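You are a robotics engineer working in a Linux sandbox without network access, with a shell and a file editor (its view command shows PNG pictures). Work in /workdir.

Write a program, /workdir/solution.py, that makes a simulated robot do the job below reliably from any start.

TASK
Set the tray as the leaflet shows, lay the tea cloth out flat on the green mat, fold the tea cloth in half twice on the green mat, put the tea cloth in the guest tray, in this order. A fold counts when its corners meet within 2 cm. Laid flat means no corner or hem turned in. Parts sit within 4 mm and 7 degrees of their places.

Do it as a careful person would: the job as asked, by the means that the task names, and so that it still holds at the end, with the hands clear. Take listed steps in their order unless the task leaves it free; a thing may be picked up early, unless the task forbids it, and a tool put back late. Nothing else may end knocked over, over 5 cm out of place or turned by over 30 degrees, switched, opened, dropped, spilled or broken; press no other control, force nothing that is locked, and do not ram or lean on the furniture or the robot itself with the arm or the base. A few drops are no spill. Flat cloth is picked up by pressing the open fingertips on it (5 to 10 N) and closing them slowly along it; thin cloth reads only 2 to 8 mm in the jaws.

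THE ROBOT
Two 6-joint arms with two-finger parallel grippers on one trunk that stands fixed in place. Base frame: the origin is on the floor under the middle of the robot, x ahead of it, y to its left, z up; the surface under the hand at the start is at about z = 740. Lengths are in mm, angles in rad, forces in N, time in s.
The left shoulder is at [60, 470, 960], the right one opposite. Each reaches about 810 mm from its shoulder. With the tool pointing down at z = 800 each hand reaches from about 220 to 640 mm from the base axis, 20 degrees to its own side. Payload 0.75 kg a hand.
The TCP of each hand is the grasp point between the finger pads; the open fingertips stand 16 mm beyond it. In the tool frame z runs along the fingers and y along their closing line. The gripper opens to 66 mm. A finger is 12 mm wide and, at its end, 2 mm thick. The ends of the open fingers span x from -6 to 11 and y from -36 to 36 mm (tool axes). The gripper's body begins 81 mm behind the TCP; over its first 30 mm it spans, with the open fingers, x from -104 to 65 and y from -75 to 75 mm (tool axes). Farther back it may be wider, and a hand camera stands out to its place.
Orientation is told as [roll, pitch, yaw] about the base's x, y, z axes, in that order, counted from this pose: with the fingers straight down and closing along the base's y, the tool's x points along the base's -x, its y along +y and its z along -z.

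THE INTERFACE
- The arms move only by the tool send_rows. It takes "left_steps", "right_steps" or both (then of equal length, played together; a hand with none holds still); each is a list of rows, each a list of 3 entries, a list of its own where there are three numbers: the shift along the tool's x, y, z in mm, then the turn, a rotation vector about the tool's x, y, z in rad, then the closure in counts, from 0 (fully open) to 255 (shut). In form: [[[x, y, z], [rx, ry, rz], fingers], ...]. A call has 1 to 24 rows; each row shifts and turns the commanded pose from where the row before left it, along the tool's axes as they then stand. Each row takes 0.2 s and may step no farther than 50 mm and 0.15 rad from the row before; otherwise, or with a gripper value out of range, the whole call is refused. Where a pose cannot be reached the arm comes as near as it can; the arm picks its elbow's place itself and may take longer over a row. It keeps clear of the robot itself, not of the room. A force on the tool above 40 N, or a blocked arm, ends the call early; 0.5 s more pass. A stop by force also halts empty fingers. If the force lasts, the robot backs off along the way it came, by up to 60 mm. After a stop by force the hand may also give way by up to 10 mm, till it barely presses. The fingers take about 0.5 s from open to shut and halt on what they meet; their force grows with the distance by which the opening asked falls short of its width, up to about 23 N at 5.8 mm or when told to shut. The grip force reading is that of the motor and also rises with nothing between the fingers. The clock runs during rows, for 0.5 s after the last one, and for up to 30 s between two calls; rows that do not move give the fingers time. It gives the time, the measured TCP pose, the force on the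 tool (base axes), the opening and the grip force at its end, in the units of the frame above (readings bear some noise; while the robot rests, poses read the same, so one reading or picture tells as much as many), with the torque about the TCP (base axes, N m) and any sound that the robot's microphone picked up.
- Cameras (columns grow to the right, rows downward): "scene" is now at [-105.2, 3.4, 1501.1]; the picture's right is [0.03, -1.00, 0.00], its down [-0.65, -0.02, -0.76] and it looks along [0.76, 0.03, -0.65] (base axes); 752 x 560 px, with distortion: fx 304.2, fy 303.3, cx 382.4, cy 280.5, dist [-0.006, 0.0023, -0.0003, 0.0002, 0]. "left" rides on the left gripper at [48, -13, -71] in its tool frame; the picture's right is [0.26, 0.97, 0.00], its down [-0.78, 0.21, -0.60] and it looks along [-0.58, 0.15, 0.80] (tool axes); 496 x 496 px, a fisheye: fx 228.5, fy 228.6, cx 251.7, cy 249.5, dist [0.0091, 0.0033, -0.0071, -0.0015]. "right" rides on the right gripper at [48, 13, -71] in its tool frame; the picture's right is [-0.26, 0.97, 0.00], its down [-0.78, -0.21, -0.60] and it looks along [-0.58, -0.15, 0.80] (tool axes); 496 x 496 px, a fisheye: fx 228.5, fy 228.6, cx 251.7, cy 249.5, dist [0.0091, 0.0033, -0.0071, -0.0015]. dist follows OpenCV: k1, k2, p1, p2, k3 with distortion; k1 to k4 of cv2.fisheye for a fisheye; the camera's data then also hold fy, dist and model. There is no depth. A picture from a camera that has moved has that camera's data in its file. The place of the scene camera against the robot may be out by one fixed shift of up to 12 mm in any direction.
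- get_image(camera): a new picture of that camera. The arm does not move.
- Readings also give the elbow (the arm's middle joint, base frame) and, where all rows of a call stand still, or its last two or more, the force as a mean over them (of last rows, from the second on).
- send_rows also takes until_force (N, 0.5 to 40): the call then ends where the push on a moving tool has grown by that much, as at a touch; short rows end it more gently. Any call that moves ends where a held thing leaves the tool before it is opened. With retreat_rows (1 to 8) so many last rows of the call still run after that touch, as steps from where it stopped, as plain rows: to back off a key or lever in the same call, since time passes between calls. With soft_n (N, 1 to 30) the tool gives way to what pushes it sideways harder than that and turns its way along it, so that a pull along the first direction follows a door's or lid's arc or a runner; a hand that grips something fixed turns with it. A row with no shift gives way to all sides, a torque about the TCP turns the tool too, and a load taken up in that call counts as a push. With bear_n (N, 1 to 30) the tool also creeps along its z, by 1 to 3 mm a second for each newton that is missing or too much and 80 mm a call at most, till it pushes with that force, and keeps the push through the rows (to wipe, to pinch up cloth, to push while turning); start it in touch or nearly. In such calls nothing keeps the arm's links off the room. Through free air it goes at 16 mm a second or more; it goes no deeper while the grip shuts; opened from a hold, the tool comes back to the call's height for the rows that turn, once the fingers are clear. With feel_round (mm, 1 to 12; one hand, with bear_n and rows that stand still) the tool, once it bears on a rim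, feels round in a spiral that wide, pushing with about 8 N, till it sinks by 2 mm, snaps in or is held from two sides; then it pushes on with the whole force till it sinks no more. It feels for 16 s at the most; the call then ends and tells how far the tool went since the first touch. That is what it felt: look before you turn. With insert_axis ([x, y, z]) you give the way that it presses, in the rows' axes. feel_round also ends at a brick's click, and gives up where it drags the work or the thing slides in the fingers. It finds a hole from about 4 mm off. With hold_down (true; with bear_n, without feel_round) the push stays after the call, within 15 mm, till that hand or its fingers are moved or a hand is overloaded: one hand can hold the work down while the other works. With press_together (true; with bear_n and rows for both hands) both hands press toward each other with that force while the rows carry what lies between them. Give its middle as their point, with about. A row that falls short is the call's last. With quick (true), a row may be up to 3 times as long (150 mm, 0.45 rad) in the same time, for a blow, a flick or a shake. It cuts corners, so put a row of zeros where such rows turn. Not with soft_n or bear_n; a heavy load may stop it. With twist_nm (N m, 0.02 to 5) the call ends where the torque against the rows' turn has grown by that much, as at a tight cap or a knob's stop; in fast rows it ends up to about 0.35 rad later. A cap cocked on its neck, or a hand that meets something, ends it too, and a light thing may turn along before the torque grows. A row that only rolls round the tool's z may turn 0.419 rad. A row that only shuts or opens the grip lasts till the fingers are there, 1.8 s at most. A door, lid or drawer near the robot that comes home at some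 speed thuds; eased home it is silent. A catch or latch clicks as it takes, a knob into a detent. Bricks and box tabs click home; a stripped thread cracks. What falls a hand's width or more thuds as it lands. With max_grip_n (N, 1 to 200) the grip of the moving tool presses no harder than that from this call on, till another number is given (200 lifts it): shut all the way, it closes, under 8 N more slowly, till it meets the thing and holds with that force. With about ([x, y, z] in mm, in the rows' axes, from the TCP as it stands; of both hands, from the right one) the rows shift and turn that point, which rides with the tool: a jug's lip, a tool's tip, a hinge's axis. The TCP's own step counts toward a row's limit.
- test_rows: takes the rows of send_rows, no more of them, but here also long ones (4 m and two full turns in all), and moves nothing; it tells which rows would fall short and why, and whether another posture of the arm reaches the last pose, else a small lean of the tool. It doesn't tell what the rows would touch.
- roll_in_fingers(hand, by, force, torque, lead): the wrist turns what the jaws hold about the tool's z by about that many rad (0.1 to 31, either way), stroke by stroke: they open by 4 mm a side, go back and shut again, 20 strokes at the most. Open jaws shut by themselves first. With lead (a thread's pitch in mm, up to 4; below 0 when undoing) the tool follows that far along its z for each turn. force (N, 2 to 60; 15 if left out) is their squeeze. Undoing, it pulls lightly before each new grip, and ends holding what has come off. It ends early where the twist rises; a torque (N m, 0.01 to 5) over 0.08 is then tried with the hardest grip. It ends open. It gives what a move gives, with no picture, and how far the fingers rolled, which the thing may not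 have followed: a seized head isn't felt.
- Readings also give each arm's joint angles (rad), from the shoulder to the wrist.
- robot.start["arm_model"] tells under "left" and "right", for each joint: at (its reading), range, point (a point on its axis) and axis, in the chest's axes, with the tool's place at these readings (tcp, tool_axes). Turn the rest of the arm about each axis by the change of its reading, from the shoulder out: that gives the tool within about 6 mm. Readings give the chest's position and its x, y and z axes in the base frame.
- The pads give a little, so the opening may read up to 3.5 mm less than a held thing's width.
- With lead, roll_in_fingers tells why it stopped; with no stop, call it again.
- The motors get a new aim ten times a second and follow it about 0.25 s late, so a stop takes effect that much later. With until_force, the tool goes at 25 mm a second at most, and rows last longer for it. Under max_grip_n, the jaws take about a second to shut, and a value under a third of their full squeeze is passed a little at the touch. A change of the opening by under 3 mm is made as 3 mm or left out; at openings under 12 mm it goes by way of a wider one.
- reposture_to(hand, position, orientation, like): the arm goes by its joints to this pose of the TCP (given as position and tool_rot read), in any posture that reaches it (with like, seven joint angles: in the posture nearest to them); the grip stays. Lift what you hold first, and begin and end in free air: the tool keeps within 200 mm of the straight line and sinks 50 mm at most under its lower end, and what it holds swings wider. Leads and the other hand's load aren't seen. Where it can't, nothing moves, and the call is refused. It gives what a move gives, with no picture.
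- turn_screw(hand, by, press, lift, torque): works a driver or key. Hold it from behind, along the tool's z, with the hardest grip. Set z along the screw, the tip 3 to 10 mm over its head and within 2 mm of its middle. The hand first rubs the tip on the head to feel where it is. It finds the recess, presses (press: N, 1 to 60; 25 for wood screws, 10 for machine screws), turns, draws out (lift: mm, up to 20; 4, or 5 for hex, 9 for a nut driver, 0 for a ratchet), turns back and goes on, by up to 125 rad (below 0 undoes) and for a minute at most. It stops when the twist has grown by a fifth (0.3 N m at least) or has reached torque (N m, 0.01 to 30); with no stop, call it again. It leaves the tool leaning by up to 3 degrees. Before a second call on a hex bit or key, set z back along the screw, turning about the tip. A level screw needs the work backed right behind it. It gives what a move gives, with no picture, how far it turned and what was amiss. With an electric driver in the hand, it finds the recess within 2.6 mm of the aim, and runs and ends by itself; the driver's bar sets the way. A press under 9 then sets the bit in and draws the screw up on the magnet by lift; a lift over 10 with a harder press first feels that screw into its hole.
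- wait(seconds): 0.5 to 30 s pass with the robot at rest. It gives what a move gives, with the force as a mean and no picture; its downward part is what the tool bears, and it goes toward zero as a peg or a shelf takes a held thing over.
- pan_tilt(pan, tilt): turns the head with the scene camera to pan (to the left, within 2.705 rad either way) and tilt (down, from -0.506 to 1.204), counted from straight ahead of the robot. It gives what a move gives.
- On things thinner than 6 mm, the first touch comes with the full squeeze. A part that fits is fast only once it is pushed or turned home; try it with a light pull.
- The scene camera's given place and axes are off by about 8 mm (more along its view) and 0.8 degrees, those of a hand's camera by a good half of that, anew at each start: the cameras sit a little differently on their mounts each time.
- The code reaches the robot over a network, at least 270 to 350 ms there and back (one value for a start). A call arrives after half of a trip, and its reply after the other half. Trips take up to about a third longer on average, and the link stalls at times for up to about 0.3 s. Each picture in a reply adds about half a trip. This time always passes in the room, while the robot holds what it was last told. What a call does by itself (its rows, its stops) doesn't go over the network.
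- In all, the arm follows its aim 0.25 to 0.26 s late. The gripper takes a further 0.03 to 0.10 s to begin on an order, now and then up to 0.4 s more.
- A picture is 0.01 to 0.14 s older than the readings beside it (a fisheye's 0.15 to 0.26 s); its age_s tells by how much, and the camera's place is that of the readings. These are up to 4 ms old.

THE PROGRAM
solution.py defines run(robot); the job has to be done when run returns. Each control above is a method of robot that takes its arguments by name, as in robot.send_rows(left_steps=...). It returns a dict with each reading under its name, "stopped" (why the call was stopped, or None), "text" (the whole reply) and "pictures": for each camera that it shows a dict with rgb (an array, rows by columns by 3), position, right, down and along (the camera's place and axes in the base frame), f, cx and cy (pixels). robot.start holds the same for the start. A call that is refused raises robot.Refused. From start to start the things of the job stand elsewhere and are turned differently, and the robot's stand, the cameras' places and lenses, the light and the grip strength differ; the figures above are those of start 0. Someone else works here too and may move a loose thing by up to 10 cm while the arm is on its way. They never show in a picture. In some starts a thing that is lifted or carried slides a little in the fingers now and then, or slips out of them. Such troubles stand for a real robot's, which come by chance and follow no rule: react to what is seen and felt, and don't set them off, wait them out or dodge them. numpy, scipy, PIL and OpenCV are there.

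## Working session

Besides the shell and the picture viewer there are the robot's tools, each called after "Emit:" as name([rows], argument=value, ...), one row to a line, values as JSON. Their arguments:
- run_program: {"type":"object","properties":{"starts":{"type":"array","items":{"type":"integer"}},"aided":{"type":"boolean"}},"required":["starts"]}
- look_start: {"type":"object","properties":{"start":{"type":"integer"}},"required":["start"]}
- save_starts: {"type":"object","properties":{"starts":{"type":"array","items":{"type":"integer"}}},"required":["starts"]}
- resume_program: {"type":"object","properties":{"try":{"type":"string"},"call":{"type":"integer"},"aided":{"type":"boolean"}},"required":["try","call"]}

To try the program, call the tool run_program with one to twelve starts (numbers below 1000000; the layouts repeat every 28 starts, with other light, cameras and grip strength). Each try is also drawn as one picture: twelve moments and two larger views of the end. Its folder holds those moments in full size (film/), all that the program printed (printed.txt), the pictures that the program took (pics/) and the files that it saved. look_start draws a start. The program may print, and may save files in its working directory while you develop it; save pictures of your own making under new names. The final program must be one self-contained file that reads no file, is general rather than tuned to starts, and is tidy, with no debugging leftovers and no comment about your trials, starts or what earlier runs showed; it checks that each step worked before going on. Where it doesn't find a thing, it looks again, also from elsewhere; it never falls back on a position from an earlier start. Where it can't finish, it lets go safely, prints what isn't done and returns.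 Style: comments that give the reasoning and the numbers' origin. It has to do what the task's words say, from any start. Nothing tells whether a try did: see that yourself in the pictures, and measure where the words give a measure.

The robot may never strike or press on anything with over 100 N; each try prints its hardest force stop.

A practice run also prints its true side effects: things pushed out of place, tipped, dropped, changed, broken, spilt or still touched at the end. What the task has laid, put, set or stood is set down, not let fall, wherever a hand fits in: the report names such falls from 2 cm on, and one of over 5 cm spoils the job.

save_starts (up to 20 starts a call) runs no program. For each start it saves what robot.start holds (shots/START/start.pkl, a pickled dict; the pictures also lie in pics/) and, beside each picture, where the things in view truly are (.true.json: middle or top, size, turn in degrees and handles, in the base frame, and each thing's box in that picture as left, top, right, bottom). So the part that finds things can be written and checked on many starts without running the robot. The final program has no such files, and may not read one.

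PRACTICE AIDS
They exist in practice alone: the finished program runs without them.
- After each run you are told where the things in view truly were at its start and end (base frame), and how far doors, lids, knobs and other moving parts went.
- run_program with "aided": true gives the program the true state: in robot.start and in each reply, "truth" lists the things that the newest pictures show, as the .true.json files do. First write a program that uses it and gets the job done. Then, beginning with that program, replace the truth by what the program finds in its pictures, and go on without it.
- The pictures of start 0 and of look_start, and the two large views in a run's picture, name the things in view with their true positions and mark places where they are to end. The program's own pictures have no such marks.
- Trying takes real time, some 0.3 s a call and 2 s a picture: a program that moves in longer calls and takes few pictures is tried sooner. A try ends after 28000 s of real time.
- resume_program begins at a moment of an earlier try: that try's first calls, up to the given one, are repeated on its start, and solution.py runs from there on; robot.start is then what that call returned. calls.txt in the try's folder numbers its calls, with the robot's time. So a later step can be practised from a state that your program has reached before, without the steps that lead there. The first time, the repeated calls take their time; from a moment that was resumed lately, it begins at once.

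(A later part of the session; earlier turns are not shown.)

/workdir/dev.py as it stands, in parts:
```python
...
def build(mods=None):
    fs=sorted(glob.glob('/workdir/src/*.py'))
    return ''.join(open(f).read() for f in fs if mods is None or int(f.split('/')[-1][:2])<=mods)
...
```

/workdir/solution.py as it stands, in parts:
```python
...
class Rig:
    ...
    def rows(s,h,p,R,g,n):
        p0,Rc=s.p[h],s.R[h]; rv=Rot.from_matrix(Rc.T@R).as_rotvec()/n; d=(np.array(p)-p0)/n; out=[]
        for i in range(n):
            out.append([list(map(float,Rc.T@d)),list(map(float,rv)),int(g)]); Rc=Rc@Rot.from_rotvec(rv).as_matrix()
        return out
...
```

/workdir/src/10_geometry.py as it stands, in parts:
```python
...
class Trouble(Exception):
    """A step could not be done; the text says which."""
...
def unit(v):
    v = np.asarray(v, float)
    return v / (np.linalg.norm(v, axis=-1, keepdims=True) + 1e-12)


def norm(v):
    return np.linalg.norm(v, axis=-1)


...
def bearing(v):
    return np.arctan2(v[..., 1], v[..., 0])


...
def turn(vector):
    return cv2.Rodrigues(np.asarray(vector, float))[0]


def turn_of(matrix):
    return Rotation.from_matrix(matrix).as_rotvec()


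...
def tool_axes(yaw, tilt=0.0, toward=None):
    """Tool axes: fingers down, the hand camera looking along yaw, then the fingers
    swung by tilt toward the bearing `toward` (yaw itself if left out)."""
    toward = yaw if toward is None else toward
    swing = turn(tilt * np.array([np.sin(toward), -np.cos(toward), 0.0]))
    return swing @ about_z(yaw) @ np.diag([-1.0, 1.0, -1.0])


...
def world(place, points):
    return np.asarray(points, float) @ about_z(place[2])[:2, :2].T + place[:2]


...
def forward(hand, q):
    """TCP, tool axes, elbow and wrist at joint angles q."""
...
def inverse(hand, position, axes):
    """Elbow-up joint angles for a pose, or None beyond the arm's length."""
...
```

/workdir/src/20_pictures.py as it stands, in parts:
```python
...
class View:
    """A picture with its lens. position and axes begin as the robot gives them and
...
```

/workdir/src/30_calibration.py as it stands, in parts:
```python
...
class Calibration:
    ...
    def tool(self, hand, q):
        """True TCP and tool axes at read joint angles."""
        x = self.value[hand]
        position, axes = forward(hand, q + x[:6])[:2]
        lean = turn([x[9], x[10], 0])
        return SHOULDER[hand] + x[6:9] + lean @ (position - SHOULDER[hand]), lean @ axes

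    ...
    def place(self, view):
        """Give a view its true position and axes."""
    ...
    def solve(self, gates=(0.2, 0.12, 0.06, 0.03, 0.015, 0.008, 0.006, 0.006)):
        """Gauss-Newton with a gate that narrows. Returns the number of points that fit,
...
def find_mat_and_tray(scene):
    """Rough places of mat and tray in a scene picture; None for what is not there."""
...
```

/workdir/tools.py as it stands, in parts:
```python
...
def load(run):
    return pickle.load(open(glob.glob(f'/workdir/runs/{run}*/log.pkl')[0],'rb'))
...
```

```bash
cd /workdir; cat > src/40_arms.py <<'E'

# ------------------------------------------------------------------ motion
# A joint comes to rest short of its aim by its friction, and the shoulder and elbow sag.
# Both were read off joint angles against commands and are added to the aim beforehand.

FRICTION = np.array([2.0, 13.0, 8.0, 3.5, 4.0, 3.0]) * 1e-3     # rad
FULL_OPEN = 66.0
FAST, STEADY, SLOW = 34.0, 20.0, 8.0    # mm a row
TURN_ARM = 300.0                        # a turn of 1 rad counts as so many mm of path


def sag(hand, q):
    elbow, wrist = (norm((p - SHOULDER[hand])[:2]) for p in forward(hand, q)[2:])
    return np.array([0, 2.3e-5 * (elbow + 1.4 * wrist), 2.7e-5 * (wrist - elbow), 0, 0, 0])


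def between(a, b, share):
    """The pose that share of the way from pose a to pose b."""
    return a[0] + share * (b[0] - a[0]), a[1] @ turn(share * turn_of(a[1].T @ b[1]))


class Arms:
    """Both arms in the calibrated frame. A pose is (fingertips' middle, tool axes)."""

    def __init__(self, robot):
        self.robot = robot
        self.calibration = Calibration(np.zeros(3), np.zeros(3))
        self.q, self.opening, self.force = {}, {}, {}
        self._read(robot.start)
        self.aim = {hand: self.q[hand] - sag(hand, self.q[hand]) for hand in HANDS}
        self.closure = {hand: 0 for hand in HANDS}

    def _read(self, reply):
        self.reply = reply
        for hand in HANDS:
            axes = Rotation.from_euler("xyz", reply[hand + "_tool_rot"]).as_matrix() @ tool_axes(0.0)
            q = inverse(hand, np.array(reply[hand + "_position"], float), axes)
            read = np.array(reply[hand + "_joint angles"])[[0, 1, 3, 4, 5, 6]] * JOINT_SIGN[hand]
            self.q[hand] = q if q is not None and abs(q - read).max() < 0.02 else read
            self.opening[hand] = reply[hand + "_grip_width"]
            self.force[hand] = np.array(reply.get(hand + "_mean force", reply[hand + "_contact_force"]))

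    def pose(self, hand):
        position, axes = self.calibration.tool(hand, self.q[hand])
        return position + axes @ TIP, axes

    def joints(self, hand, pose):
        return self.calibration.joints(hand, pose[0] - pose[1] @ TIP, pose[1])

    def look(self, camera):
        view = View(camera, self.robot.get_image(camera=camera)["pictures"][camera])
        view.opening = self.opening.get(camera)
        return self.calibration.place(view)

    def _send(self, aims, **options):
        """Play joint aims, one a row and hand. Returns why it stopped early, or None."""
        count = len(next(iter(aims.values())))
        size = int(np.ceil(count / np.ceil(count / 24)))
        for first in range(0, count, size):
            steps = {}
            for hand, series in aims.items():
                steps[hand + "_steps"] = rows = []
                position, axes = forward(hand, self.aim[hand])[:2]
                for aim, closure in series[first:first + size]:
                    ahead, turned = forward(hand, aim)[:2]
                    shift, twist = (ahead - position) @ axes, turn_of(axes.T @ turned)
                    rows.append([shift.round(3).tolist(), twist.round(5).tolist(), int(closure)])
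                    position, axes, self.aim[hand], self.closure[hand] = ahead, turned, aim, closure
            reply = self.robot.send_rows(**steps, **options)
            self._read(reply)
            if reply["stopped"]:
                for hand in aims:       # a stop sets the command to the measured pose
                    self.aim[hand] = self.q[hand].copy()
                return reply["stopped"]
        return None

    def _track(self, hand, poses, shares):
        """Joint angles at those shares of a chain of straight lines from the present pose."""
        chain = [self.pose(hand)] + poses
        ends = np.cumsum([0] + self._lengths(hand, poses))
        track = []
        for s in shares * ends[-1]:
            i = min(np.searchsorted(ends, s, "right"), len(poses)) - 1
            track.append(self.joints(hand, between(chain[i], chain[i + 1], (s - ends[i]) / (ends[i + 1] - ends[i]))))
        if track[-1] is None:
            raise Trouble("the %s hand can't reach %s" % (hand, poses[-1][0].round()))
        # Where the line leaves the arm's range, the joints go straight across the gap.
        track = [self.q[hand]] + track
        known = [i for i, q in enumerate(track) if q is not None]
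        return np.array([np.interp(np.arange(1, len(track)), known, [track[i][j] for i in known])
                         for j in range(6)]).T

    def _lengths(self, hand, poses):
        chain = [self.pose(hand)] + poses
        return [max(norm(b[0] - a[0]), TURN_ARM * norm(turn_of(a[1].T @ b[1])), 1e-3)
                for a, b in zip(chain, chain[1:])]

    def move(self, paths, speed=FAST, opening=None, free=True, **options):
        """Move hands through poses: paths is {hand: pose or list of poses}. The hands keep
        step. free says that they end clear of everything. Returns why it stopped, or None."""
        paths = {hand: path if isinstance(path, list) else [path] for hand, path in paths.items()}
        length = max(sum(self._lengths(hand, path)) for hand, path in paths.items())
        count = int(np.ceil(length / speed))
        while True:
            # Ease in and out, so that nothing swings and the joints end on their friction's edge.
            pace = np.ones(count)
            if length > 8:
                pace = np.r_[0.5, pace[1:], 0.55, 0.25]
            shares = np.r_[np.cumsum(pace) / pace.sum()]
            aims, leans = {}, {}
            for hand, path in paths.items():
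                closure = self.closure[hand] if opening is None else self.counts(opening)
                before = self.q[hand]
                lean = np.clip((self.aim[hand] + sag(hand, before) - before) / FRICTION, -1, 1)
                aims[hand], sure = [], np.zeros(6)
                for q in self._track(hand, path, shares):
                    lean = np.clip(lean + (q - before) / 6e-4, -1, 1)
                    sure = np.where((q - before) * lean >= 0, sure + abs(q - before), 0)
                    aims[hand].append((q - sag(hand, q) + lean * FRICTION, closure))
                    before = q
                leans[hand] = lean, sure > 6e-4
            if all(self._within_a_row(hand, aims[hand]) for hand in aims):
                break
            count += 1 + count // 4
        stopped = self._send(aims, **options)
        if free and not stopped:
            # What a joint still lacks is a steady error of the aim; later moves make up for it.
            for hand, (lean, moved) in leans.items():
                resting = self.q[hand] - sag(hand, self.q[hand]) + lean * FRICTION
                self.aim[hand] = np.where(moved, resting, self.aim[hand])
        return stopped

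    def _within_a_row(self, hand, aims):
        poses = [forward(hand, aim)[:2] for aim in [self.aim[hand]] + [a[0] for a in aims]]
        return all(norm(b[0] - a[0]) < 49 and norm(turn_of(a[1].T @ b[1])) < 0.147
                   for a, b in zip(poses, poses[1:]))

    def settle(self, poses, within=0.8, tries=4):
        """Correct hands at rest in free air till they are within that many mm of their poses."""
        for _ in range(tries):
            off = {hand: pose for hand, pose in poses.items() if norm(self.pose(hand)[0] - pose[0]) > within}
            if not off or self.move(off, SLOW):
                break

    @staticmethod
    def counts(opening):
        return int(round(255 * (1 - np.clip(opening / FULL_OPEN, 0, 1))))

    def grip(self, hands, openings, **options):
        """Rows that stand still and take the fingers through these openings (mm)."""
        return self._send({hand: [(self.aim[hand], self.counts(w)) for w in openings] for hand in hands}, **options)

    def reaching(self, hand, point, yaw=None, least=0.0, most=1.0):
        """A pose at point, its fingers tilted away from the shoulder just as far as the
        reach needs; None if there is none."""
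        outward = bearing(point - SHOULDER[hand])
        for tilt in np.arange(least, most + 1e-6, 0.04):
            pose = np.array(point, float), tool_axes(outward if yaw is None else yaw, tilt, outward)
            q = self.joints(hand, pose)
            if q is not None and q[2] > 0.56:       # leaves the elbow room for corrections
                return pose
        return None

    def parked(self, hand):
        """Beside the table's middle, where the hand hides nothing from the scene camera."""
        return np.array([290.0, 640.0 * SIDE[hand], 985.0]), tool_axes(0.0)

    def park(self, hands=HANDS):
        paths = {}
        for hand in hands:
            position, axes = self.pose(hand)
            # Up first: at 900 the fingertips clear all that stands on the table.
            rise = self.reaching(hand, at(position, 900.0), bearing(-axes[:, 0])) if position[2] < 880 else None
            paths[hand] = ([rise] if rise else []) + [self.parked(hand)]
        self.move(paths)


def calibrate(arms):
    """Find mat and tray, and fit the errors of arms and cameras."""
    arms.park()
    for pan, tilt in ((0.0, 0.85), (0.0, 0.7), (0.25, 0.95), (-0.25, 0.95)):
        arms.robot.pan_tilt(pan=pan, tilt=tilt)
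        arms.robot.wait(seconds=0.5)
        scene = arms.look("scene")
        mat, tray = find_mat_and_tray(scene)
        if mat is not None and tray is not None:
            break
    else:
        raise Trouble("the green mat or the guest tray was not found")
    calibration = arms.calibration = Calibration(mat, tray)
    calibration.add(scene)
    # Each hand looks at the edges from places and turns that move every joint. Entries:
    # x from the mat's middle, y from it toward the hand's side, height, yaw inward, tilt.
    near_mat = [(-160, 40, 980, 0.2, 0.0), (-60, 20, 900, 0.9, 0.4), (-150, 0, 890, -0.1, 0.0)]
    aside = [(-130, 290, 960, 0.5, 0.0), (0, 270, 900, 0.8, 0.0), (-140, 250, 900, 0.0, 0.35)]
    for first in HANDS:
        for stations in zip(near_mat, aside):
            poses = {}
            for hand in HANDS:
                x, y, z, yaw, tilt = stations[hand != first]
                point = at(mat[:2] + [x, y * SIDE[hand]], z)
                point[0] = np.clip(point[0], 280, 430)      # short of the leaflet
                poses[hand] = arms.reaching(hand, point, -yaw * SIDE[hand], tilt)
            arms.move({hand: pose for hand, pose in poses.items() if pose})
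            arms.grip(HANDS, [FULL_OPEN])
            for hand in HANDS:
                calibration.add(arms.look(hand))
    fitted = calibration.solve()
    calibration.sightings = []
    for hand in HANDS:
        if fitted.get((hand, "mat"), 0) < 200 or fitted.get((hand, "fingers"), 0) < 100:
            raise Trouble("the %s hand's camera could not be calibrated" % hand)
    return fitted

E
cat > devhead.py <<'E'

# ---- dev harness
import pickle as _pk, sys as _sys, time as _time, traceback as _tb, base64 as _b64
np.set_printoptions(precision=1,suppress=True,linewidth=220)
LOG=[]; _OUT=[]
def P(*a):
    _OUT.append('[%d] '%(len(LOG)-1+OFFSET[0])+' '.join(('%.2f'%x if isinstance(x,float) else str(x)) for x in a))
OFFSET=[0]
class Rec:
    def __init__(s,robot): s._r=robot; s.start=robot.start; s.Refused=robot.Refused; LOG.append(('start',None,robot.start))
    def __getattr__(s,n):
        def f(**k):
            r=getattr(s._r,n)(**k); LOG.append((n,k,r))
            if r.get('stopped'): P('STOP',r['stopped'][:110])
            for l in r['text'].split('\n'):
                if 'reach' in l or 'sound' in l or 'short' in l: P('TEXT',l[:160])
            return r
        return f
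def truth(name,arms=None):
    for n,k,r in LOG[::-1]:
        for t in r.get('truth') or []:
            if t['name']==name: return t
def tomine(arms,p):
    m=np.array(truth('green mat')['top'],float); p=np.array(p,float)
    return at(world(arms.calibration.value['mat'],p[...,:2]-m[:2]),p[...,2])
SNAP={}
def snap(arms,**extra):
    d={k:v for k,v in arms.__dict__.items() if k not in('robot','reply','calibration')}
    SNAP[len(LOG)-1+OFFSET[0]]=_pk.dumps((d,arms.calibration.value,extra)); P('SNAP')
def restore(robot,blob):
    d,v,extra=_pk.loads(_b64.b64decode(blob)); a=Arms.__new__(Arms); a.__dict__.update(d); a.robot=robot
    a.calibration=Calibration(v['mat'],v['tray']); a.calibration.value=v; return a,extra
def harness(f):
    def go(robot):
        t=_time.time()
        try: f(Rec(robot))
        except Exception: P(_tb.format_exc()); print(_tb.format_exc()[-300:])
        finally:
            P('real',_time.time()-t); open('out.txt','w').write('\n'.join(_OUT)+'\n'); _pk.dump(LOG,open('log.pkl','wb')); _pk.dump(SNAP,open('snap.pkl','wb'))
    return go
E
cat > mk.py <<'E'
"mk.py exp.py [run call]: dev build"
import sys,pickle,base64,glob; from dev import build
s=build()+open('devhead.py').read()
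if len(sys.argv)>2:
    sn=pickle.load(open(f'runs/{sys.argv[2]}/snap.pkl','rb')); s+='OFFSET[0]=%s\nBLOB=%r\n'%(sys.argv[3],base64.b64encode(sn[int(sys.argv[3])]))
s+=open(sys.argv[1]).read(); compile(s,'s','exec'); open('solution.py','w').write(s)
E
mkdir -p exp; cat > exp/e1.py <<'E'
def cl(A,tag=''):
    A.look('scene'); t=truth('tea cloth'); P('CLOTH',tag,np.array(t['own_corners']).astype(int).tolist(),t['lies_open'],t['top_z']); return tomine(A,t['own_corners'])
def err(A,h,pose,tag=''): p,R=A.pose(h); P(tag,h,'err',p-pose[0],np.degrees(turn_of(R@pose[1].T)),'F',A.force[h],'w',A.opening[h],A.reply[h+'_grasp_force'],A.reply['time'])
@harness
def run(robot):
    A=Arms(robot); P(calibrate(A)); P(A.calibration.value['mat'],truth('green mat')['top'])
    for h in HANDS: x=A.calibration.value[h]; P(h,np.degrees(x[:6]),x[6:9],x[9:11]*1e3,x[11:14],np.degrees(x[14:]))
    A.park(['left']); t=A.calibration.value['tray']; h='right'
    for p in ([100,50,850],[100,50,800],[100,50,785],[100,50,830],[100,-50,830],[100,-50,790],[-50,0,790],[-50,0,770]):
        pose=A.reaching(h,at(world(t,p[:2]),p[2])); A.move({h:pose},STEADY); err(A,h,pose,'move')
        for k in range(3): A.settle({h:pose},.5,1); err(A,h,pose,'   settle')
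        A.look(h)
    A.park(); snap(A)
    C=cl(A); h='left'; c=C[1]; d=unit((C.mean(0)-c)[:2]); g=c[:2]+d*24; yaw=bearing(d)
    pose=lambda z:(at(g,z),tool_axes(yaw))
    A.move({h:[pose(880),pose(790)]},opening=30); A.settle({h:pose(790)}); A.look(h)
    A.move({h:pose(752)},SLOW); err(A,h,pose(752)); A.look(h)
    A.grip([h],[30]*10,bear_n=6); err(A,h,pose(743),'bear'); A.look(h)
    A.grip([h],[20,10,0,0],bear_n=6); err(A,h,pose(743),'shut'); A.look(h)
    A.move({h:pose(800)},SLOW); err(A,h,pose(800),'up'); A.look(h); cl(A); snap(A)
    A.move({h:pose(950)},STEADY); err(A,h,pose(950),'up'); cl(A)
    A.move({h:pose(1120)},STEADY); err(A,h,pose(1120),'up'); cl(A); A.look(h); snap(A)
E
python3 mk.py exp/e1.py
```

```text
(no output)
```

Emit:
run_program(starts=[14], aided=true)

```text
start 14: the program ran to its end; ended at 135 s after 84 calls; force stops 0; side effects: none; picture: runs/006_start14/film.png
truly, at the start (base frame, mm): drip bowl middle [545.0, 394.0, 755.0], turned 175.0 degrees; tea mug middle [604.0, 204.0, 777.0], turned -75.0 degrees; tea infuser middle [726.0, 281.0, 764.0], turned 142.0 degrees; mug lid middle [609.0, 306.0, 754.0], turned -152.0 degrees; tea cloth middle [392.0, 307.0, 760.0], its own corners [[312.0, 383.0, 750.0], [327.0, 214.0, 749.0], [462.0, 222.0, 745.0], [467.0, 399.0, 745.0]], 32% lying open; green mat top [465.0, -70.0, 740.0], turned -90.0 degrees; tray top [413.0, -400.0, 746.0], turned -90.0 degrees; bamboo basket middle [394.0, 307.0, 755.0], turned -87.0 degrees
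truly, at the end (base frame, mm): drip bowl middle [545.0, 394.0, 755.0], turned 175.0 degrees; tea mug middle [604.0, 204.0, 777.0], turned -75.0 degrees; tea infuser middle [726.0, 281.0, 764.0], turned 142.0 degrees; mug lid middle [609.0, 306.0, 754.0], turned -152.0 degrees; tea cloth middle [392.0, 306.0, 760.0], its own corners [[311.0, 383.0, 749.0], [323.0, 213.0, 750.0], [462.0, 222.0, 745.0], [468.0, 401.0, 754.0]], 32% lying open; green mat top [465.0, -70.0, 740.0], turned -90.0 degrees; tray top [413.0, -400.0, 746.0], turned -90.0 degrees; bamboo basket middle [394.0, 307.0, 755.0], turned -87.0 degrees; guest tray middle [460.0, -400.0, 748.0], turned 180.0 degrees
```

```bash
cd /workdir; cat runs/006_start14/out.txt
```

```text
[28] {('scene', 'mat'): 198, ('scene', 'tray'): 166, ('left', 'mat'): 1200, ('left', 'tray'): 373, ('left', 'fingers'): 521, ('right', 'mat'): 1146, ('right', 'tray'): 772, ('right', 'fingers'): 516}
[28] [463.7 -69.2   0. ] [465.0, -70.0, 740.0]
[28] left [ 0.1  0.2  0.1 -0.2  0.1  0.5] [-2.   0.7 -1.4] [-5.8 -4.2] [ 4.1 -1.3 -4.3] [ 0.4 -0.1  0.2]
[28] right [ 0.3  0.1 -0.  -0.8  0.1 -1.5] [ 0.3 -0.4  2.7] [-0.4  3.7] [-8.3  3.4  3.1] [ 0.2 -0.2 -0.1]
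[30] move right err [-1.   0.2 -0.2] [-0.  -0.1 -0. ] F [-2.4 -0.5  0.9] w 66.00 0.00 53.20
[31]    settle right err [-0.3  0.4  0.4] [-0.  -0.1 -0. ] F [-3.3 -0.1  0.7] w 66.00 0.00 54.20
[32]    settle right err [ 0.1  0.3 -0.1] [-0. -0.  0.] F [-4.5 -1.7 -0.1] w 66.00 0.00 55.30
[32]    settle right err [ 0.1  0.3 -0.1] [-0. -0.  0.] F [-4.5 -1.7 -0.1] w 66.00 0.00 55.30
[34] move right err [ 0.1 -0.2 -0.1] [-0.   0.1  0.1] F [0.8 0.8 0.8] w 66.00 0.10 57.80
[34]    settle right err [ 0.1 -0.2 -0.1] [-0.   0.1  0.1] F [0.8 0.8 0.8] w 66.00 0.10 57.80
[34]    settle right err [ 0.1 -0.2 -0.1] [-0.   0.1  0.1] F [0.8 0.8 0.8] w 66.00 0.10 57.80
[34]    settle right err [ 0.1 -0.2 -0.1] [-0.   0.1  0.1] F [0.8 0.8 0.8] w 66.00 0.10 57.80
[36] move right err [-0.1 -0.5  0. ] [-0.   0.3 -0.3] F [0.  0.1 0.8] w 66.00 0.00 60.00
[37]    settle right err [-1.2 -1.  -2.6] [-0.   0.2 -0. ] F [4.3 1.3 0.1] w 66.00 0.10 61.10
[38]    settle right err [ 0.7 -0.1  0.7] [-0.1 -0.3 -0.2] F [ 1.6  0.4 -2.4] w 66.00 0.10 62.20
[39]    settle right err [1.3 0.9 2.7] [ 0.  -0.1  0.7] F [-2.  -0.7 -0.3] w 66.00 0.10 63.20
[41] move right err [-1.3 -0.1 -2.2] [0.  0.4 0.1] F [ 0.7  0.1 -2.2] w 66.00 0.10 65.70
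[42]    settle right err [ 1.  -0.6  0.5] [-0.  -0.2 -0.4] F [ 1.   0.  -1.9] w 66.00 0.10 66.80
[43]    settle right err [-1.3 -0.6 -0.6] [-0.1  0.2 -0.2] F [ 2.4  0.6 -0.8] w 66.00 0.00 67.90
[44]    settle right err [0.4 0.7 1.5] [ 0.  -0.1  0.1] F [-1.5 -0.1  0.1] w 66.00 0.10 69.00
[46] move right err [ 1.   1.6 -1. ] [ 0.2 -0.   0.7] F [ 3.4  0.  -1. ] w 66.00 0.20 72.10
[47]    settle right err [ 1.  -2.1 -0.2] [-0.2 -0.1 -0.3] F [ 4.3  0.2 -0.8] w 66.00 0.10 73.30
[48]    settle right err [-3.2 -0.5 -0.3] [-0.1  0.6 -0.1] F [ 0.9  0.1 -1.3] w 66.00 0.00 74.40
[49]    settle right err [3.1 1.  2.8] [ 0.3 -0.5 -0.1] F [-2.7 -0.2  0.3] w 66.00 0.00 75.50
[51] move right err [-1.1  0.4 -1.8] [-0.1 -0.3 -0. ] F [0.6 0.9 1. ] w 66.00 0.10 78.00
[52]    settle right err [0.2 1.8 1.1] [0.2 0.2 0.1] F [-2.2 -0.5  0.2] w 66.00 0.00 79.00
[53]    settle right err [ 0.1 -0.1 -1.5] [-0.3 -0.1 -0.2] F [ 4.6  0.  -1.1] w 66.00 0.10 80.10
[54]    settle right err [0.4 0.3 1.6] [-0.   0.2 -0.1] F [ 2.5 -0.4 -0.7] w 66.00 0.10 81.20
[56] move right err [-0.7 -1.8 -0.6] [0.3 0.  0.1] F [ 2.9  0.1 -1.8] w 66.00 0.10 84.70
[57]    settle right err [0.6 1.4 0.9] [ 0.1 -0.1 -0.2] F [-1.2 -0.6 -0.4] w 66.00 0.00 85.90
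[58]    settle right err [-2.3  0.8 -0.8] [0.  0.2 0.2] F [0.3 0.  1.6] w 66.00 0.00 87.00
[59]    settle right err [ 1.1  0.1 -0.4] [-0.  -0.  -0.1] F [-1.5  0.1  0.4] w 66.00 0.10 88.10
[61] move right err [-0.2 -0.2  0.1] [-0.1  0.1  0.1] F [1.  0.6 2.5] w 66.00 0.00 90.20
[61]    settle right err [-0.2 -0.2  0.1] [-0.1  0.1  0.1] F [1.  0.6 2.5] w 66.00 0.00 90.20
[61]    settle right err [-0.2 -0.2  0.1] [-0.1  0.1  0.1] F [1.  0.6 2.5] w 66.00 0.00 90.20
[61]    settle right err [-0.2 -0.2  0.1] [-0.1  0.1  0.1] F [1.  0.6 2.5] w 66.00 0.00 90.20
[63] SNAP
[64] CLOTH  [[312, 383, 750], [327, 214, 749], [462, 222, 745], [467, 399, 745]] 0.32 791.00
[71]  left err [-1.1  1.  -0.1] [-0.1  0.5  0.4] F [ 0.4 -0.6  0.9] w 30.00 0.00 107.30
[73] bear left err [-0.7  0.2  1.7] [-0.2  0.3  0.1] F [-0.1  0.1  7.3] w 30.00 0.00 110.80
[75] shut left err [-0.7  0.   1.8] [-0.2  0.4  0.2] F [-0.3  0.2  7.1] w 0.00 6.50 122.80
[77] up left err [-0.1 -1.8 -7.5] [-0.5 -0.1  0.1] F [ 0.1  0.5 -1.2] w 0.00 7.10 126.20
[79] CLOTH  [[311, 383, 749], [323, 213, 750], [462, 222, 745], [468, 401, 754]] 0.32 791.00
[79] SNAP
[80] up left err [-0.6 -0.2  1.9] [ 0.1 -0.2  0.2] F [-0.3  0.3 -1. ] w 0.00 6.90 130.30
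[81] CLOTH  [[311, 383, 749], [323, 213, 750], [462, 222, 745], [468, 401, 754]] 0.32 791.00
[82] up left err [-0.4 -2.1 -5.1] [0.1 0.3 0.2] F [-2.3  2.2 -2.8] w 0.00 6.40 133.90
[83] CLOTH  [[311, 383, 749], [323, 213, 750], [462, 222, 745], [468, 401, 754]] 0.32 791.00
[84] SNAP
[84] real 227.59
```

```bash
cd /workdir && ls -la . src exp runs && wc -l src/*.py
```

```text
.:
total 136
drwxr-xr-x  9 agent agent  4096 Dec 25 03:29 .
drwxr-xr-x 22 root  root   4096 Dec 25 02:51 ..
-rw-r--r--  1 agent agent  1007 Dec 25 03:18 colstat.py
-rw-r--r--  1 agent agent   351 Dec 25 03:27 dev.py
-rw-r--r--  1 agent agent  1861 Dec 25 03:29 devhead.py
-rw-r--r--  1 agent agent  2845 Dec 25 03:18 edges.py
-rw-r--r--  1 agent agent  2130 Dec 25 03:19 errmodel.py
drwxr-xr-x  2 agent agent  4096 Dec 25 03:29 exp
-rw-r--r--  1 agent agent  3424 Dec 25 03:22 fingerfit.py
-rw-r--r--  1 agent agent  1182 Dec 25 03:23 fric.py
-rw-r--r--  1 agent agent  1618 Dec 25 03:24 fric2.py
-rw-r--r--  1 agent agent  1700 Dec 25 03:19 kin.py
-rw-r--r--  1 agent agent  2540 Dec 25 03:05 lib0.py
-rw-r--r--  1 agent agent   851 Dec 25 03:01 lsall.py
-rw-r--r--  1 agent agent   376 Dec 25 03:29 mk.py
drwxr-xr-x  2 agent agent  4096 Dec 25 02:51 pics
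-rw-r--r--  1 agent agent  2510 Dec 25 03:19 posefit.py
drwxr-xr-x 11 agent agent  4096 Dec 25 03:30 runs
drwxr-xr-x 30 agent agent  4096 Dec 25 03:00 shots
-rw-r--r--  1 agent agent 33976 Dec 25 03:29 solution.py
drwxr-xr-x  2 agent agent  4096 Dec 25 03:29 src
drwxr-xr-x  3 agent agent  4096 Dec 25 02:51 start0
-rw-r--r--  1 agent agent  1505 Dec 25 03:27 t_cal.py
-rw-r--r--  1 agent agent  1469 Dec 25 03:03 tools.py
drwxr-xr-x  2 agent agent  4096 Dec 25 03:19 v

exp:
total 12
drwxr-xr-x 2 agent agent 4096 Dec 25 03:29 .
drwxr-xr-x 9 agent agent 4096 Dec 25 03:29 ..
-rw-r--r-- 1 agent agent 1648 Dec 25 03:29 e1.py

runs:
total 44
drwxr-xr-x 11 agent agent 4096 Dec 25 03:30 .
drwxr-xr-x  9 agent agent 4096 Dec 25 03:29 ..
drwxr-xr-x  4 agent agent 4096 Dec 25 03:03 003_start0
drwxr-xr-x  4 agent agent 4096 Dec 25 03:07 004_start0
drwxr-xr-x  4 agent agent 4096 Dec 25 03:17 005_start0
drwxr-xr-x  4 agent agent 4096 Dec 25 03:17 005_start1
drwxr-xr-x  4 agent agent 4096 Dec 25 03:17 005_start14
drwxr-xr-x  4 agent agent 4096 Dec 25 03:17 005_start20
drwxr-xr-x  4 agent agent 4096 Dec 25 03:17 005_start22
drwxr-xr-x  4 agent agent 4096 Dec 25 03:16 005_start7
drwxr-xr-x  4 agent agent 4096 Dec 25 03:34 006_start14

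src:
total 48
drwxr-xr-x 2 agent agent  4096 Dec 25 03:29 .
drwxr-xr-x 9 agent agent  4096 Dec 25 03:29 ..
-rw-r--r-- 1 agent agent  4579 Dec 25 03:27 10_geometry.py
-rw-r--r-- 1 agent agent  6088 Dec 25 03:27 20_pictures.py
-rw-r--r-- 1 agent agent  8958 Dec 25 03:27 30_calibration.py
-rw-r--r-- 1 agent agent 10842 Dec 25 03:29 40_arms.py
  138 src/10_geometry.py
  145 src/20_pictures.py
  169 src/30_calibration.py
  214 src/40_arms.py
  666 total
```

```bash
cd /workdir && cat src/10_geometry.py src/20_pictures.py
```

```text
import cv2
import numpy as np
from scipy.optimize import least_squares
from scipy.spatial.transform import Rotation

HANDS = ("left", "right")
SIDE = {"left": 1.0, "right": -1.0}
UP = np.array([0.0, 0.0, 1.0])
TABLE = 740.0                       # top of the table and of the mat


class Trouble(Exception):
    """A step could not be done; the text says which."""


# ---------------------------------------------------------------- geometry

def unit(v):
    v = np.asarray(v, float)
    return v / (np.linalg.norm(v, axis=-1, keepdims=True) + 1e-12)


def norm(v):
    return np.linalg.norm(v, axis=-1)


def at(xy, z):
    """The point(s) xy at height z."""
    xy = np.asarray(xy, float)[..., :2]
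    return np.concatenate([xy, np.broadcast_to(np.asarray(z, float), xy.shape[:-1])[..., None]], -1)


def heading(angle):
    return np.stack([np.cos(angle), np.sin(angle)], -1)


def bearing(v):
    return np.arctan2(v[..., 1], v[..., 0])


def wrap(angle, period=2 * np.pi):
    return (angle + period / 2) % period - period / 2


def turn(vector):
    return cv2.Rodrigues(np.asarray(vector, float))[0]


def turn_of(matrix):
    return Rotation.from_matrix(matrix).as_rotvec()


def about_z(a):
    c, s = np.cos(a), np.sin(a)
    return np.array([[c, -s, 0], [s, c, 0], [0, 0, 1.0]])


def about_y(a):
    c, s = np.cos(a), np.sin(a)
    return np.array([[c, 0, s], [0, 1.0, 0], [-s, 0, c]])


def tool_axes(yaw, tilt=0.0, toward=None):
    """Tool axes: fingers down, the hand camera looking along yaw, then the fingers
    swung by tilt toward the bearing `toward` (yaw itself if left out)."""
    toward = yaw if toward is None else toward
    swing = turn(tilt * np.array([np.sin(toward), -np.cos(toward), 0.0]))
    return swing @ about_z(yaw) @ np.diag([-1.0, 1.0, -1.0])


def rectangle(place, size):
    """Corners, counter-clockwise from the near right, of a rectangle at (x, y, yaw)."""
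    signs = np.array([[-1, -1], [1, -1], [1, 1], [-1, 1]]) * np.asarray(size) / 2
    return place[:2] + signs @ about_z(place[2])[:2, :2].T


def local(place, points):
    """Points in the axes of a thing at (x, y, yaw)."""
    return (np.asarray(points, float)[..., :2] - place[:2]) @ about_z(place[2])[:2, :2]


def world(place, points):
    return np.asarray(points, float) @ about_z(place[2])[:2, :2].T + place[:2]


# -------------------------------------------------------------- kinematics
# Lengths are those of robot.start["arm_model"] with all joints at zero. The
# reading's third joint is fixed and left out; the left arm's roll joints count
# the other way round.

SHOULDER = {"left": np.array([60.0, 470.0, 960.0]), "right": np.array([60.0, -470.0, 960.0])}
JOINT_SIGN = {"left": np.array([-1.0, 1, 1, -1, 1, -1]), "right": np.ones(6)}
UPPER_ARM = np.array([59.6, 0.0, 300.0])
FOREARM = 300.0
HAND = 199.7
# The joints' ranges less a margin; the elbow and the wrist also stay clear of straight.
JOINT_LOW = np.array([-2.9, -1.7, 0.47, -2.9, 0.2, -2.9])
JOINT_HIGH = np.array([2.9, 1.17, 3.0, 2.9, 2.1, 2.9])


def forward(hand, q):
    """TCP, tool axes, elbow and wrist at joint angles q."""
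    upper = about_z(q[0]) @ about_y(q[1])
    fore = upper @ about_y(q[2])
    axes = fore @ about_z(q[3]) @ about_y(q[4]) @ about_z(q[5])
    elbow = SHOULDER[hand] + upper @ UPPER_ARM
    wrist = elbow + FOREARM * fore[:, 2]
    return wrist + HAND * axes[:, 2], axes, elbow, wrist


def inverse(hand, position, axes):
    """Elbow-up joint angles for a pose, or None beyond the arm's length."""
    w = position - HAND * axes[:, 2] - SHOULDER[hand]
    a, kink = norm(UPPER_ARM), np.arctan2(UPPER_ARM[0], UPPER_ARM[2])
    cosine = (w @ w - a * a - FOREARM ** 2) / (2 * a * FOREARM)
    if abs(cosine) > 1:
        return None
    bend = np.arccos(cosine)
    q0 = np.arctan2(w[1], w[0])
    q1 = (np.arctan2(norm(w[:2]), w[2]) - kink
          - np.arctan2(FOREARM * np.sin(bend), a + FOREARM * cosine))
    q2 = bend + kink
    m = (about_z(q0) @ about_y(q1 + q2)).T @ axes
    return np.array([q0, q1, q2, np.arctan2(m[1, 2], m[0, 2]),
                     np.arccos(np.clip(m[2, 2], -1, 1)), np.arctan2(m[2, 1], -m[2, 0])])


def camera_mount(hand):
    """Nominal place and axes (right, down, along) of a hand camera in its tool frame."""
    s = SIDE[hand]
    along = unit([-0.5767, 0.1528 * s, 0.8025])
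    right = np.array([0.256 * s, 0.9667, 0.0])
    right = unit(right - along * (right @ along))
    return np.array([48.0, -12.7 * s, -70.7]), np.stack([right, np.cross(along, right), along], 1)


MOUNT = {hand: camera_mount(hand) for hand in HANDS}


# ---------------------------------------------------------------- pictures

def sample(image, pixels):
    """Image values at any array of (column, row) positions; zero outside."""
    pixels = np.asarray(pixels, np.float32)
    flat = pixels.reshape(-1, 2)
    padded = np.concatenate([flat, np.zeros((-len(flat) % 500 or 500, 2), np.float32)]).reshape(-1, 500, 2)
    values = cv2.remap(image, padded[..., 0], padded[..., 1], cv2.INTER_LINEAR)
    return values.reshape(-1, *image.shape[2:])[:len(flat)].reshape(*pixels.shape[:-1], *image.shape[2:])


class View:
    """A picture with its lens. position and axes begin as the robot gives them and
    are then replaced by the calibrated ones."""

    def __init__(self, name, shot):
        self.name, self.shot = name, shot
        self.image = cv2.GaussianBlur(np.asarray(shot["rgb"], np.float32), (0, 0), 0.7)
        self.position = self.given_position = np.array(shot["position"], float)
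        axes = np.stack([shot["right"], shot["down"], shot["along"]], 1)
        self.axes = self.given_axes = turn(turn_of(axes))
        self.centre = np.array([shot["cx"], shot["cy"]])
        self.focal = np.array([shot["f"], shot.get("fy", shot["f"])])
        self.fisheye = shot.get("model") == "fisheye"
        self.k = np.array(shot.get("dist", np.zeros(5)), float)
        if name in HANDS:
            shift, mount = MOUNT[name]
            tool = self.axes @ mount.T
            self.joints = inverse(name, self.position - tool @ shift, tool)

    def _stretch(self, t):
        """Radial factor of the lens at angle (fisheye) or tangent t."""
        k, t2 = self.k, t * t
        if self.fisheye:
            return 1 + t2 * (k[0] + t2 * (k[1] + t2 * (k[2] + t2 * k[3])))
        return 1 + t2 * (k[0] + t2 * (k[1] + t2 * k[4]))

    def project(self, points):
        p = (np.asarray(points, float) - self.position) @ self.axes
        r = norm(p[..., :2]) + 1e-9
        t = np.minimum(np.arctan2(r, p[..., 2]), 1.4)
        t = t if self.fisheye else np.minimum(np.tan(t), 2.5)
        return self.centre + self.focal * p[..., :2] * (t * self._stretch(t) / r)[..., None]

    def rays(self, pixels):
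        """Unit rays through pixels, in the camera's axes."""
        p = (np.asarray(pixels, float) - self.centre) / self.focal
        r = norm(p) + 1e-9
        t = r
        for _ in range(5):
            t = r / self._stretch(t)
        t = t if self.fisheye else np.arctan(t)
        return at(p * (np.sin(t) / r)[..., None], np.cos(t))

    def on_plane(self, pixels, z):
        rays = self.rays(pixels) @ self.axes.T
        return self.position + rays * ((z - self.position[2]) / np.minimum(rays[..., 2], -1e-3))[..., None]

    def colours(self, points):
        return sample(self.image, self.project(points))


class Plan:
    """A view redrawn from straight above on the level plane z; rows run along x."""

    def __init__(self, view, centre, size, z, scale):
        self.scale = scale
        self.origin = np.asarray(centre, float)[:2] - np.asarray(size) / 2
        rows, columns = (np.broadcast_to(size, 2) / scale).astype(int)
        self.grid = self.origin + scale * np.moveaxis(np.mgrid[:rows, :columns], 0, -1)
        self.image = view.colours(at(self.grid, z))

    def blobs(self, mask, least_area):
        """Outlines (mm) of the mask's patches of at least that many mm2, largest first."""
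        found = cv2.findContours(mask.astype(np.uint8), cv2.RETR_EXTERNAL, cv2.CHAIN_APPROX_NONE)[0]
        found = [c for c in found if cv2.contourArea(c) * self.scale ** 2 >= least_area]
        found.sort(key=cv2.contourArea, reverse=True)
        return [self.origin + self.scale * c[:, 0, ::-1] for c in found]


def area(outline):
    return cv2.contourArea(np.asarray(outline, np.float32))


def opened(mask, size):
    kernel = cv2.getStructuringElement(cv2.MORPH_ELLIPSE, (size, size))
    return cv2.morphologyEx(mask.astype(np.uint8), cv2.MORPH_OPEN, kernel) > 0


def closed(mask, size):
    kernel = cv2.getStructuringElement(cv2.MORPH_ELLIPSE, (size, size))
    return cv2.morphologyEx(mask.astype(np.uint8), cv2.MORPH_CLOSE, kernel) > 0


# Surfaces are told apart by a = log(G/R) and b = log(B/G), which shadows and exposure
# leave alone. Their usual (a, b): mat (0.17, -0.40), table (-0.11, -0.30), wood (-0.40,
# -0.70), cloth (0.15, 0.30). The limits lie between these and allow for colour casts.

def chroma(image):
    logs = np.log(image + 3.0)
    return logs[..., 1] - logs[..., 0], logs[..., 2] - logs[..., 1]


def is_mat(image):
    a, b = chroma(image)
    return (a > 0.06) & (a < 0.3) & (b < -0.22) & (image[..., 1] > 30)


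def is_table(image):
    a, b = chroma(image)
    return (a < -0.02) & (a > -0.21) & (b < -0.15) & (b > -0.46) & (image[..., 0] > 70)


def is_wood(image):
    a, b = chroma(image)
    return (a < -0.24) & (b < -0.42) & (image[..., 0] > 45)


def is_finger(image):
    return image.max(-1) < 42


def is_lit(image):
    return image.max(-1) > 60


def border(image, inside, outside, gap=4):
    """Sub-pixel points where one kind of surface gives way to another, with outward normals."""
    found = cv2.findContours(opened(inside(image), 3).astype(np.uint8), cv2.RETR_LIST, cv2.CHAIN_APPROX_NONE)[0]
    found = [c[:, 0].astype(float) for c in found if len(c) > 60]
    if not found:
        return np.zeros((0, 2)), np.zeros((0, 2))
    points = np.concatenate([c[::2] for c in found])
    along = np.concatenate([(np.roll(c, -4, 0) - np.roll(c, 4, 0))[::2] for c in found])
    normals = unit(along[:, ::-1] * [-1, 1])
    steps = np.arange(-gap, gap + 1.01, 0.5)
    cuts = sample(image, points[:, None] + steps[:, None] * normals[:, None])
    clean = inside(cuts[:, :2]).all(1) & outside(cuts[:, -2:]).all(1)
    points, normals, cuts = points[clean], normals[clean], cuts[clean]
    change = cuts[:, -1] - cuts[:, 0]
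    share = np.einsum("nsk,nk->ns", cuts - cuts[:, :1], change) / (change ** 2).sum(1)[:, None]
    offsets = steps[-1] - 0.5 * (np.clip(share, 0, 1).sum(1) - 0.5)
    return points + offsets[:, None] * normals, normals
```

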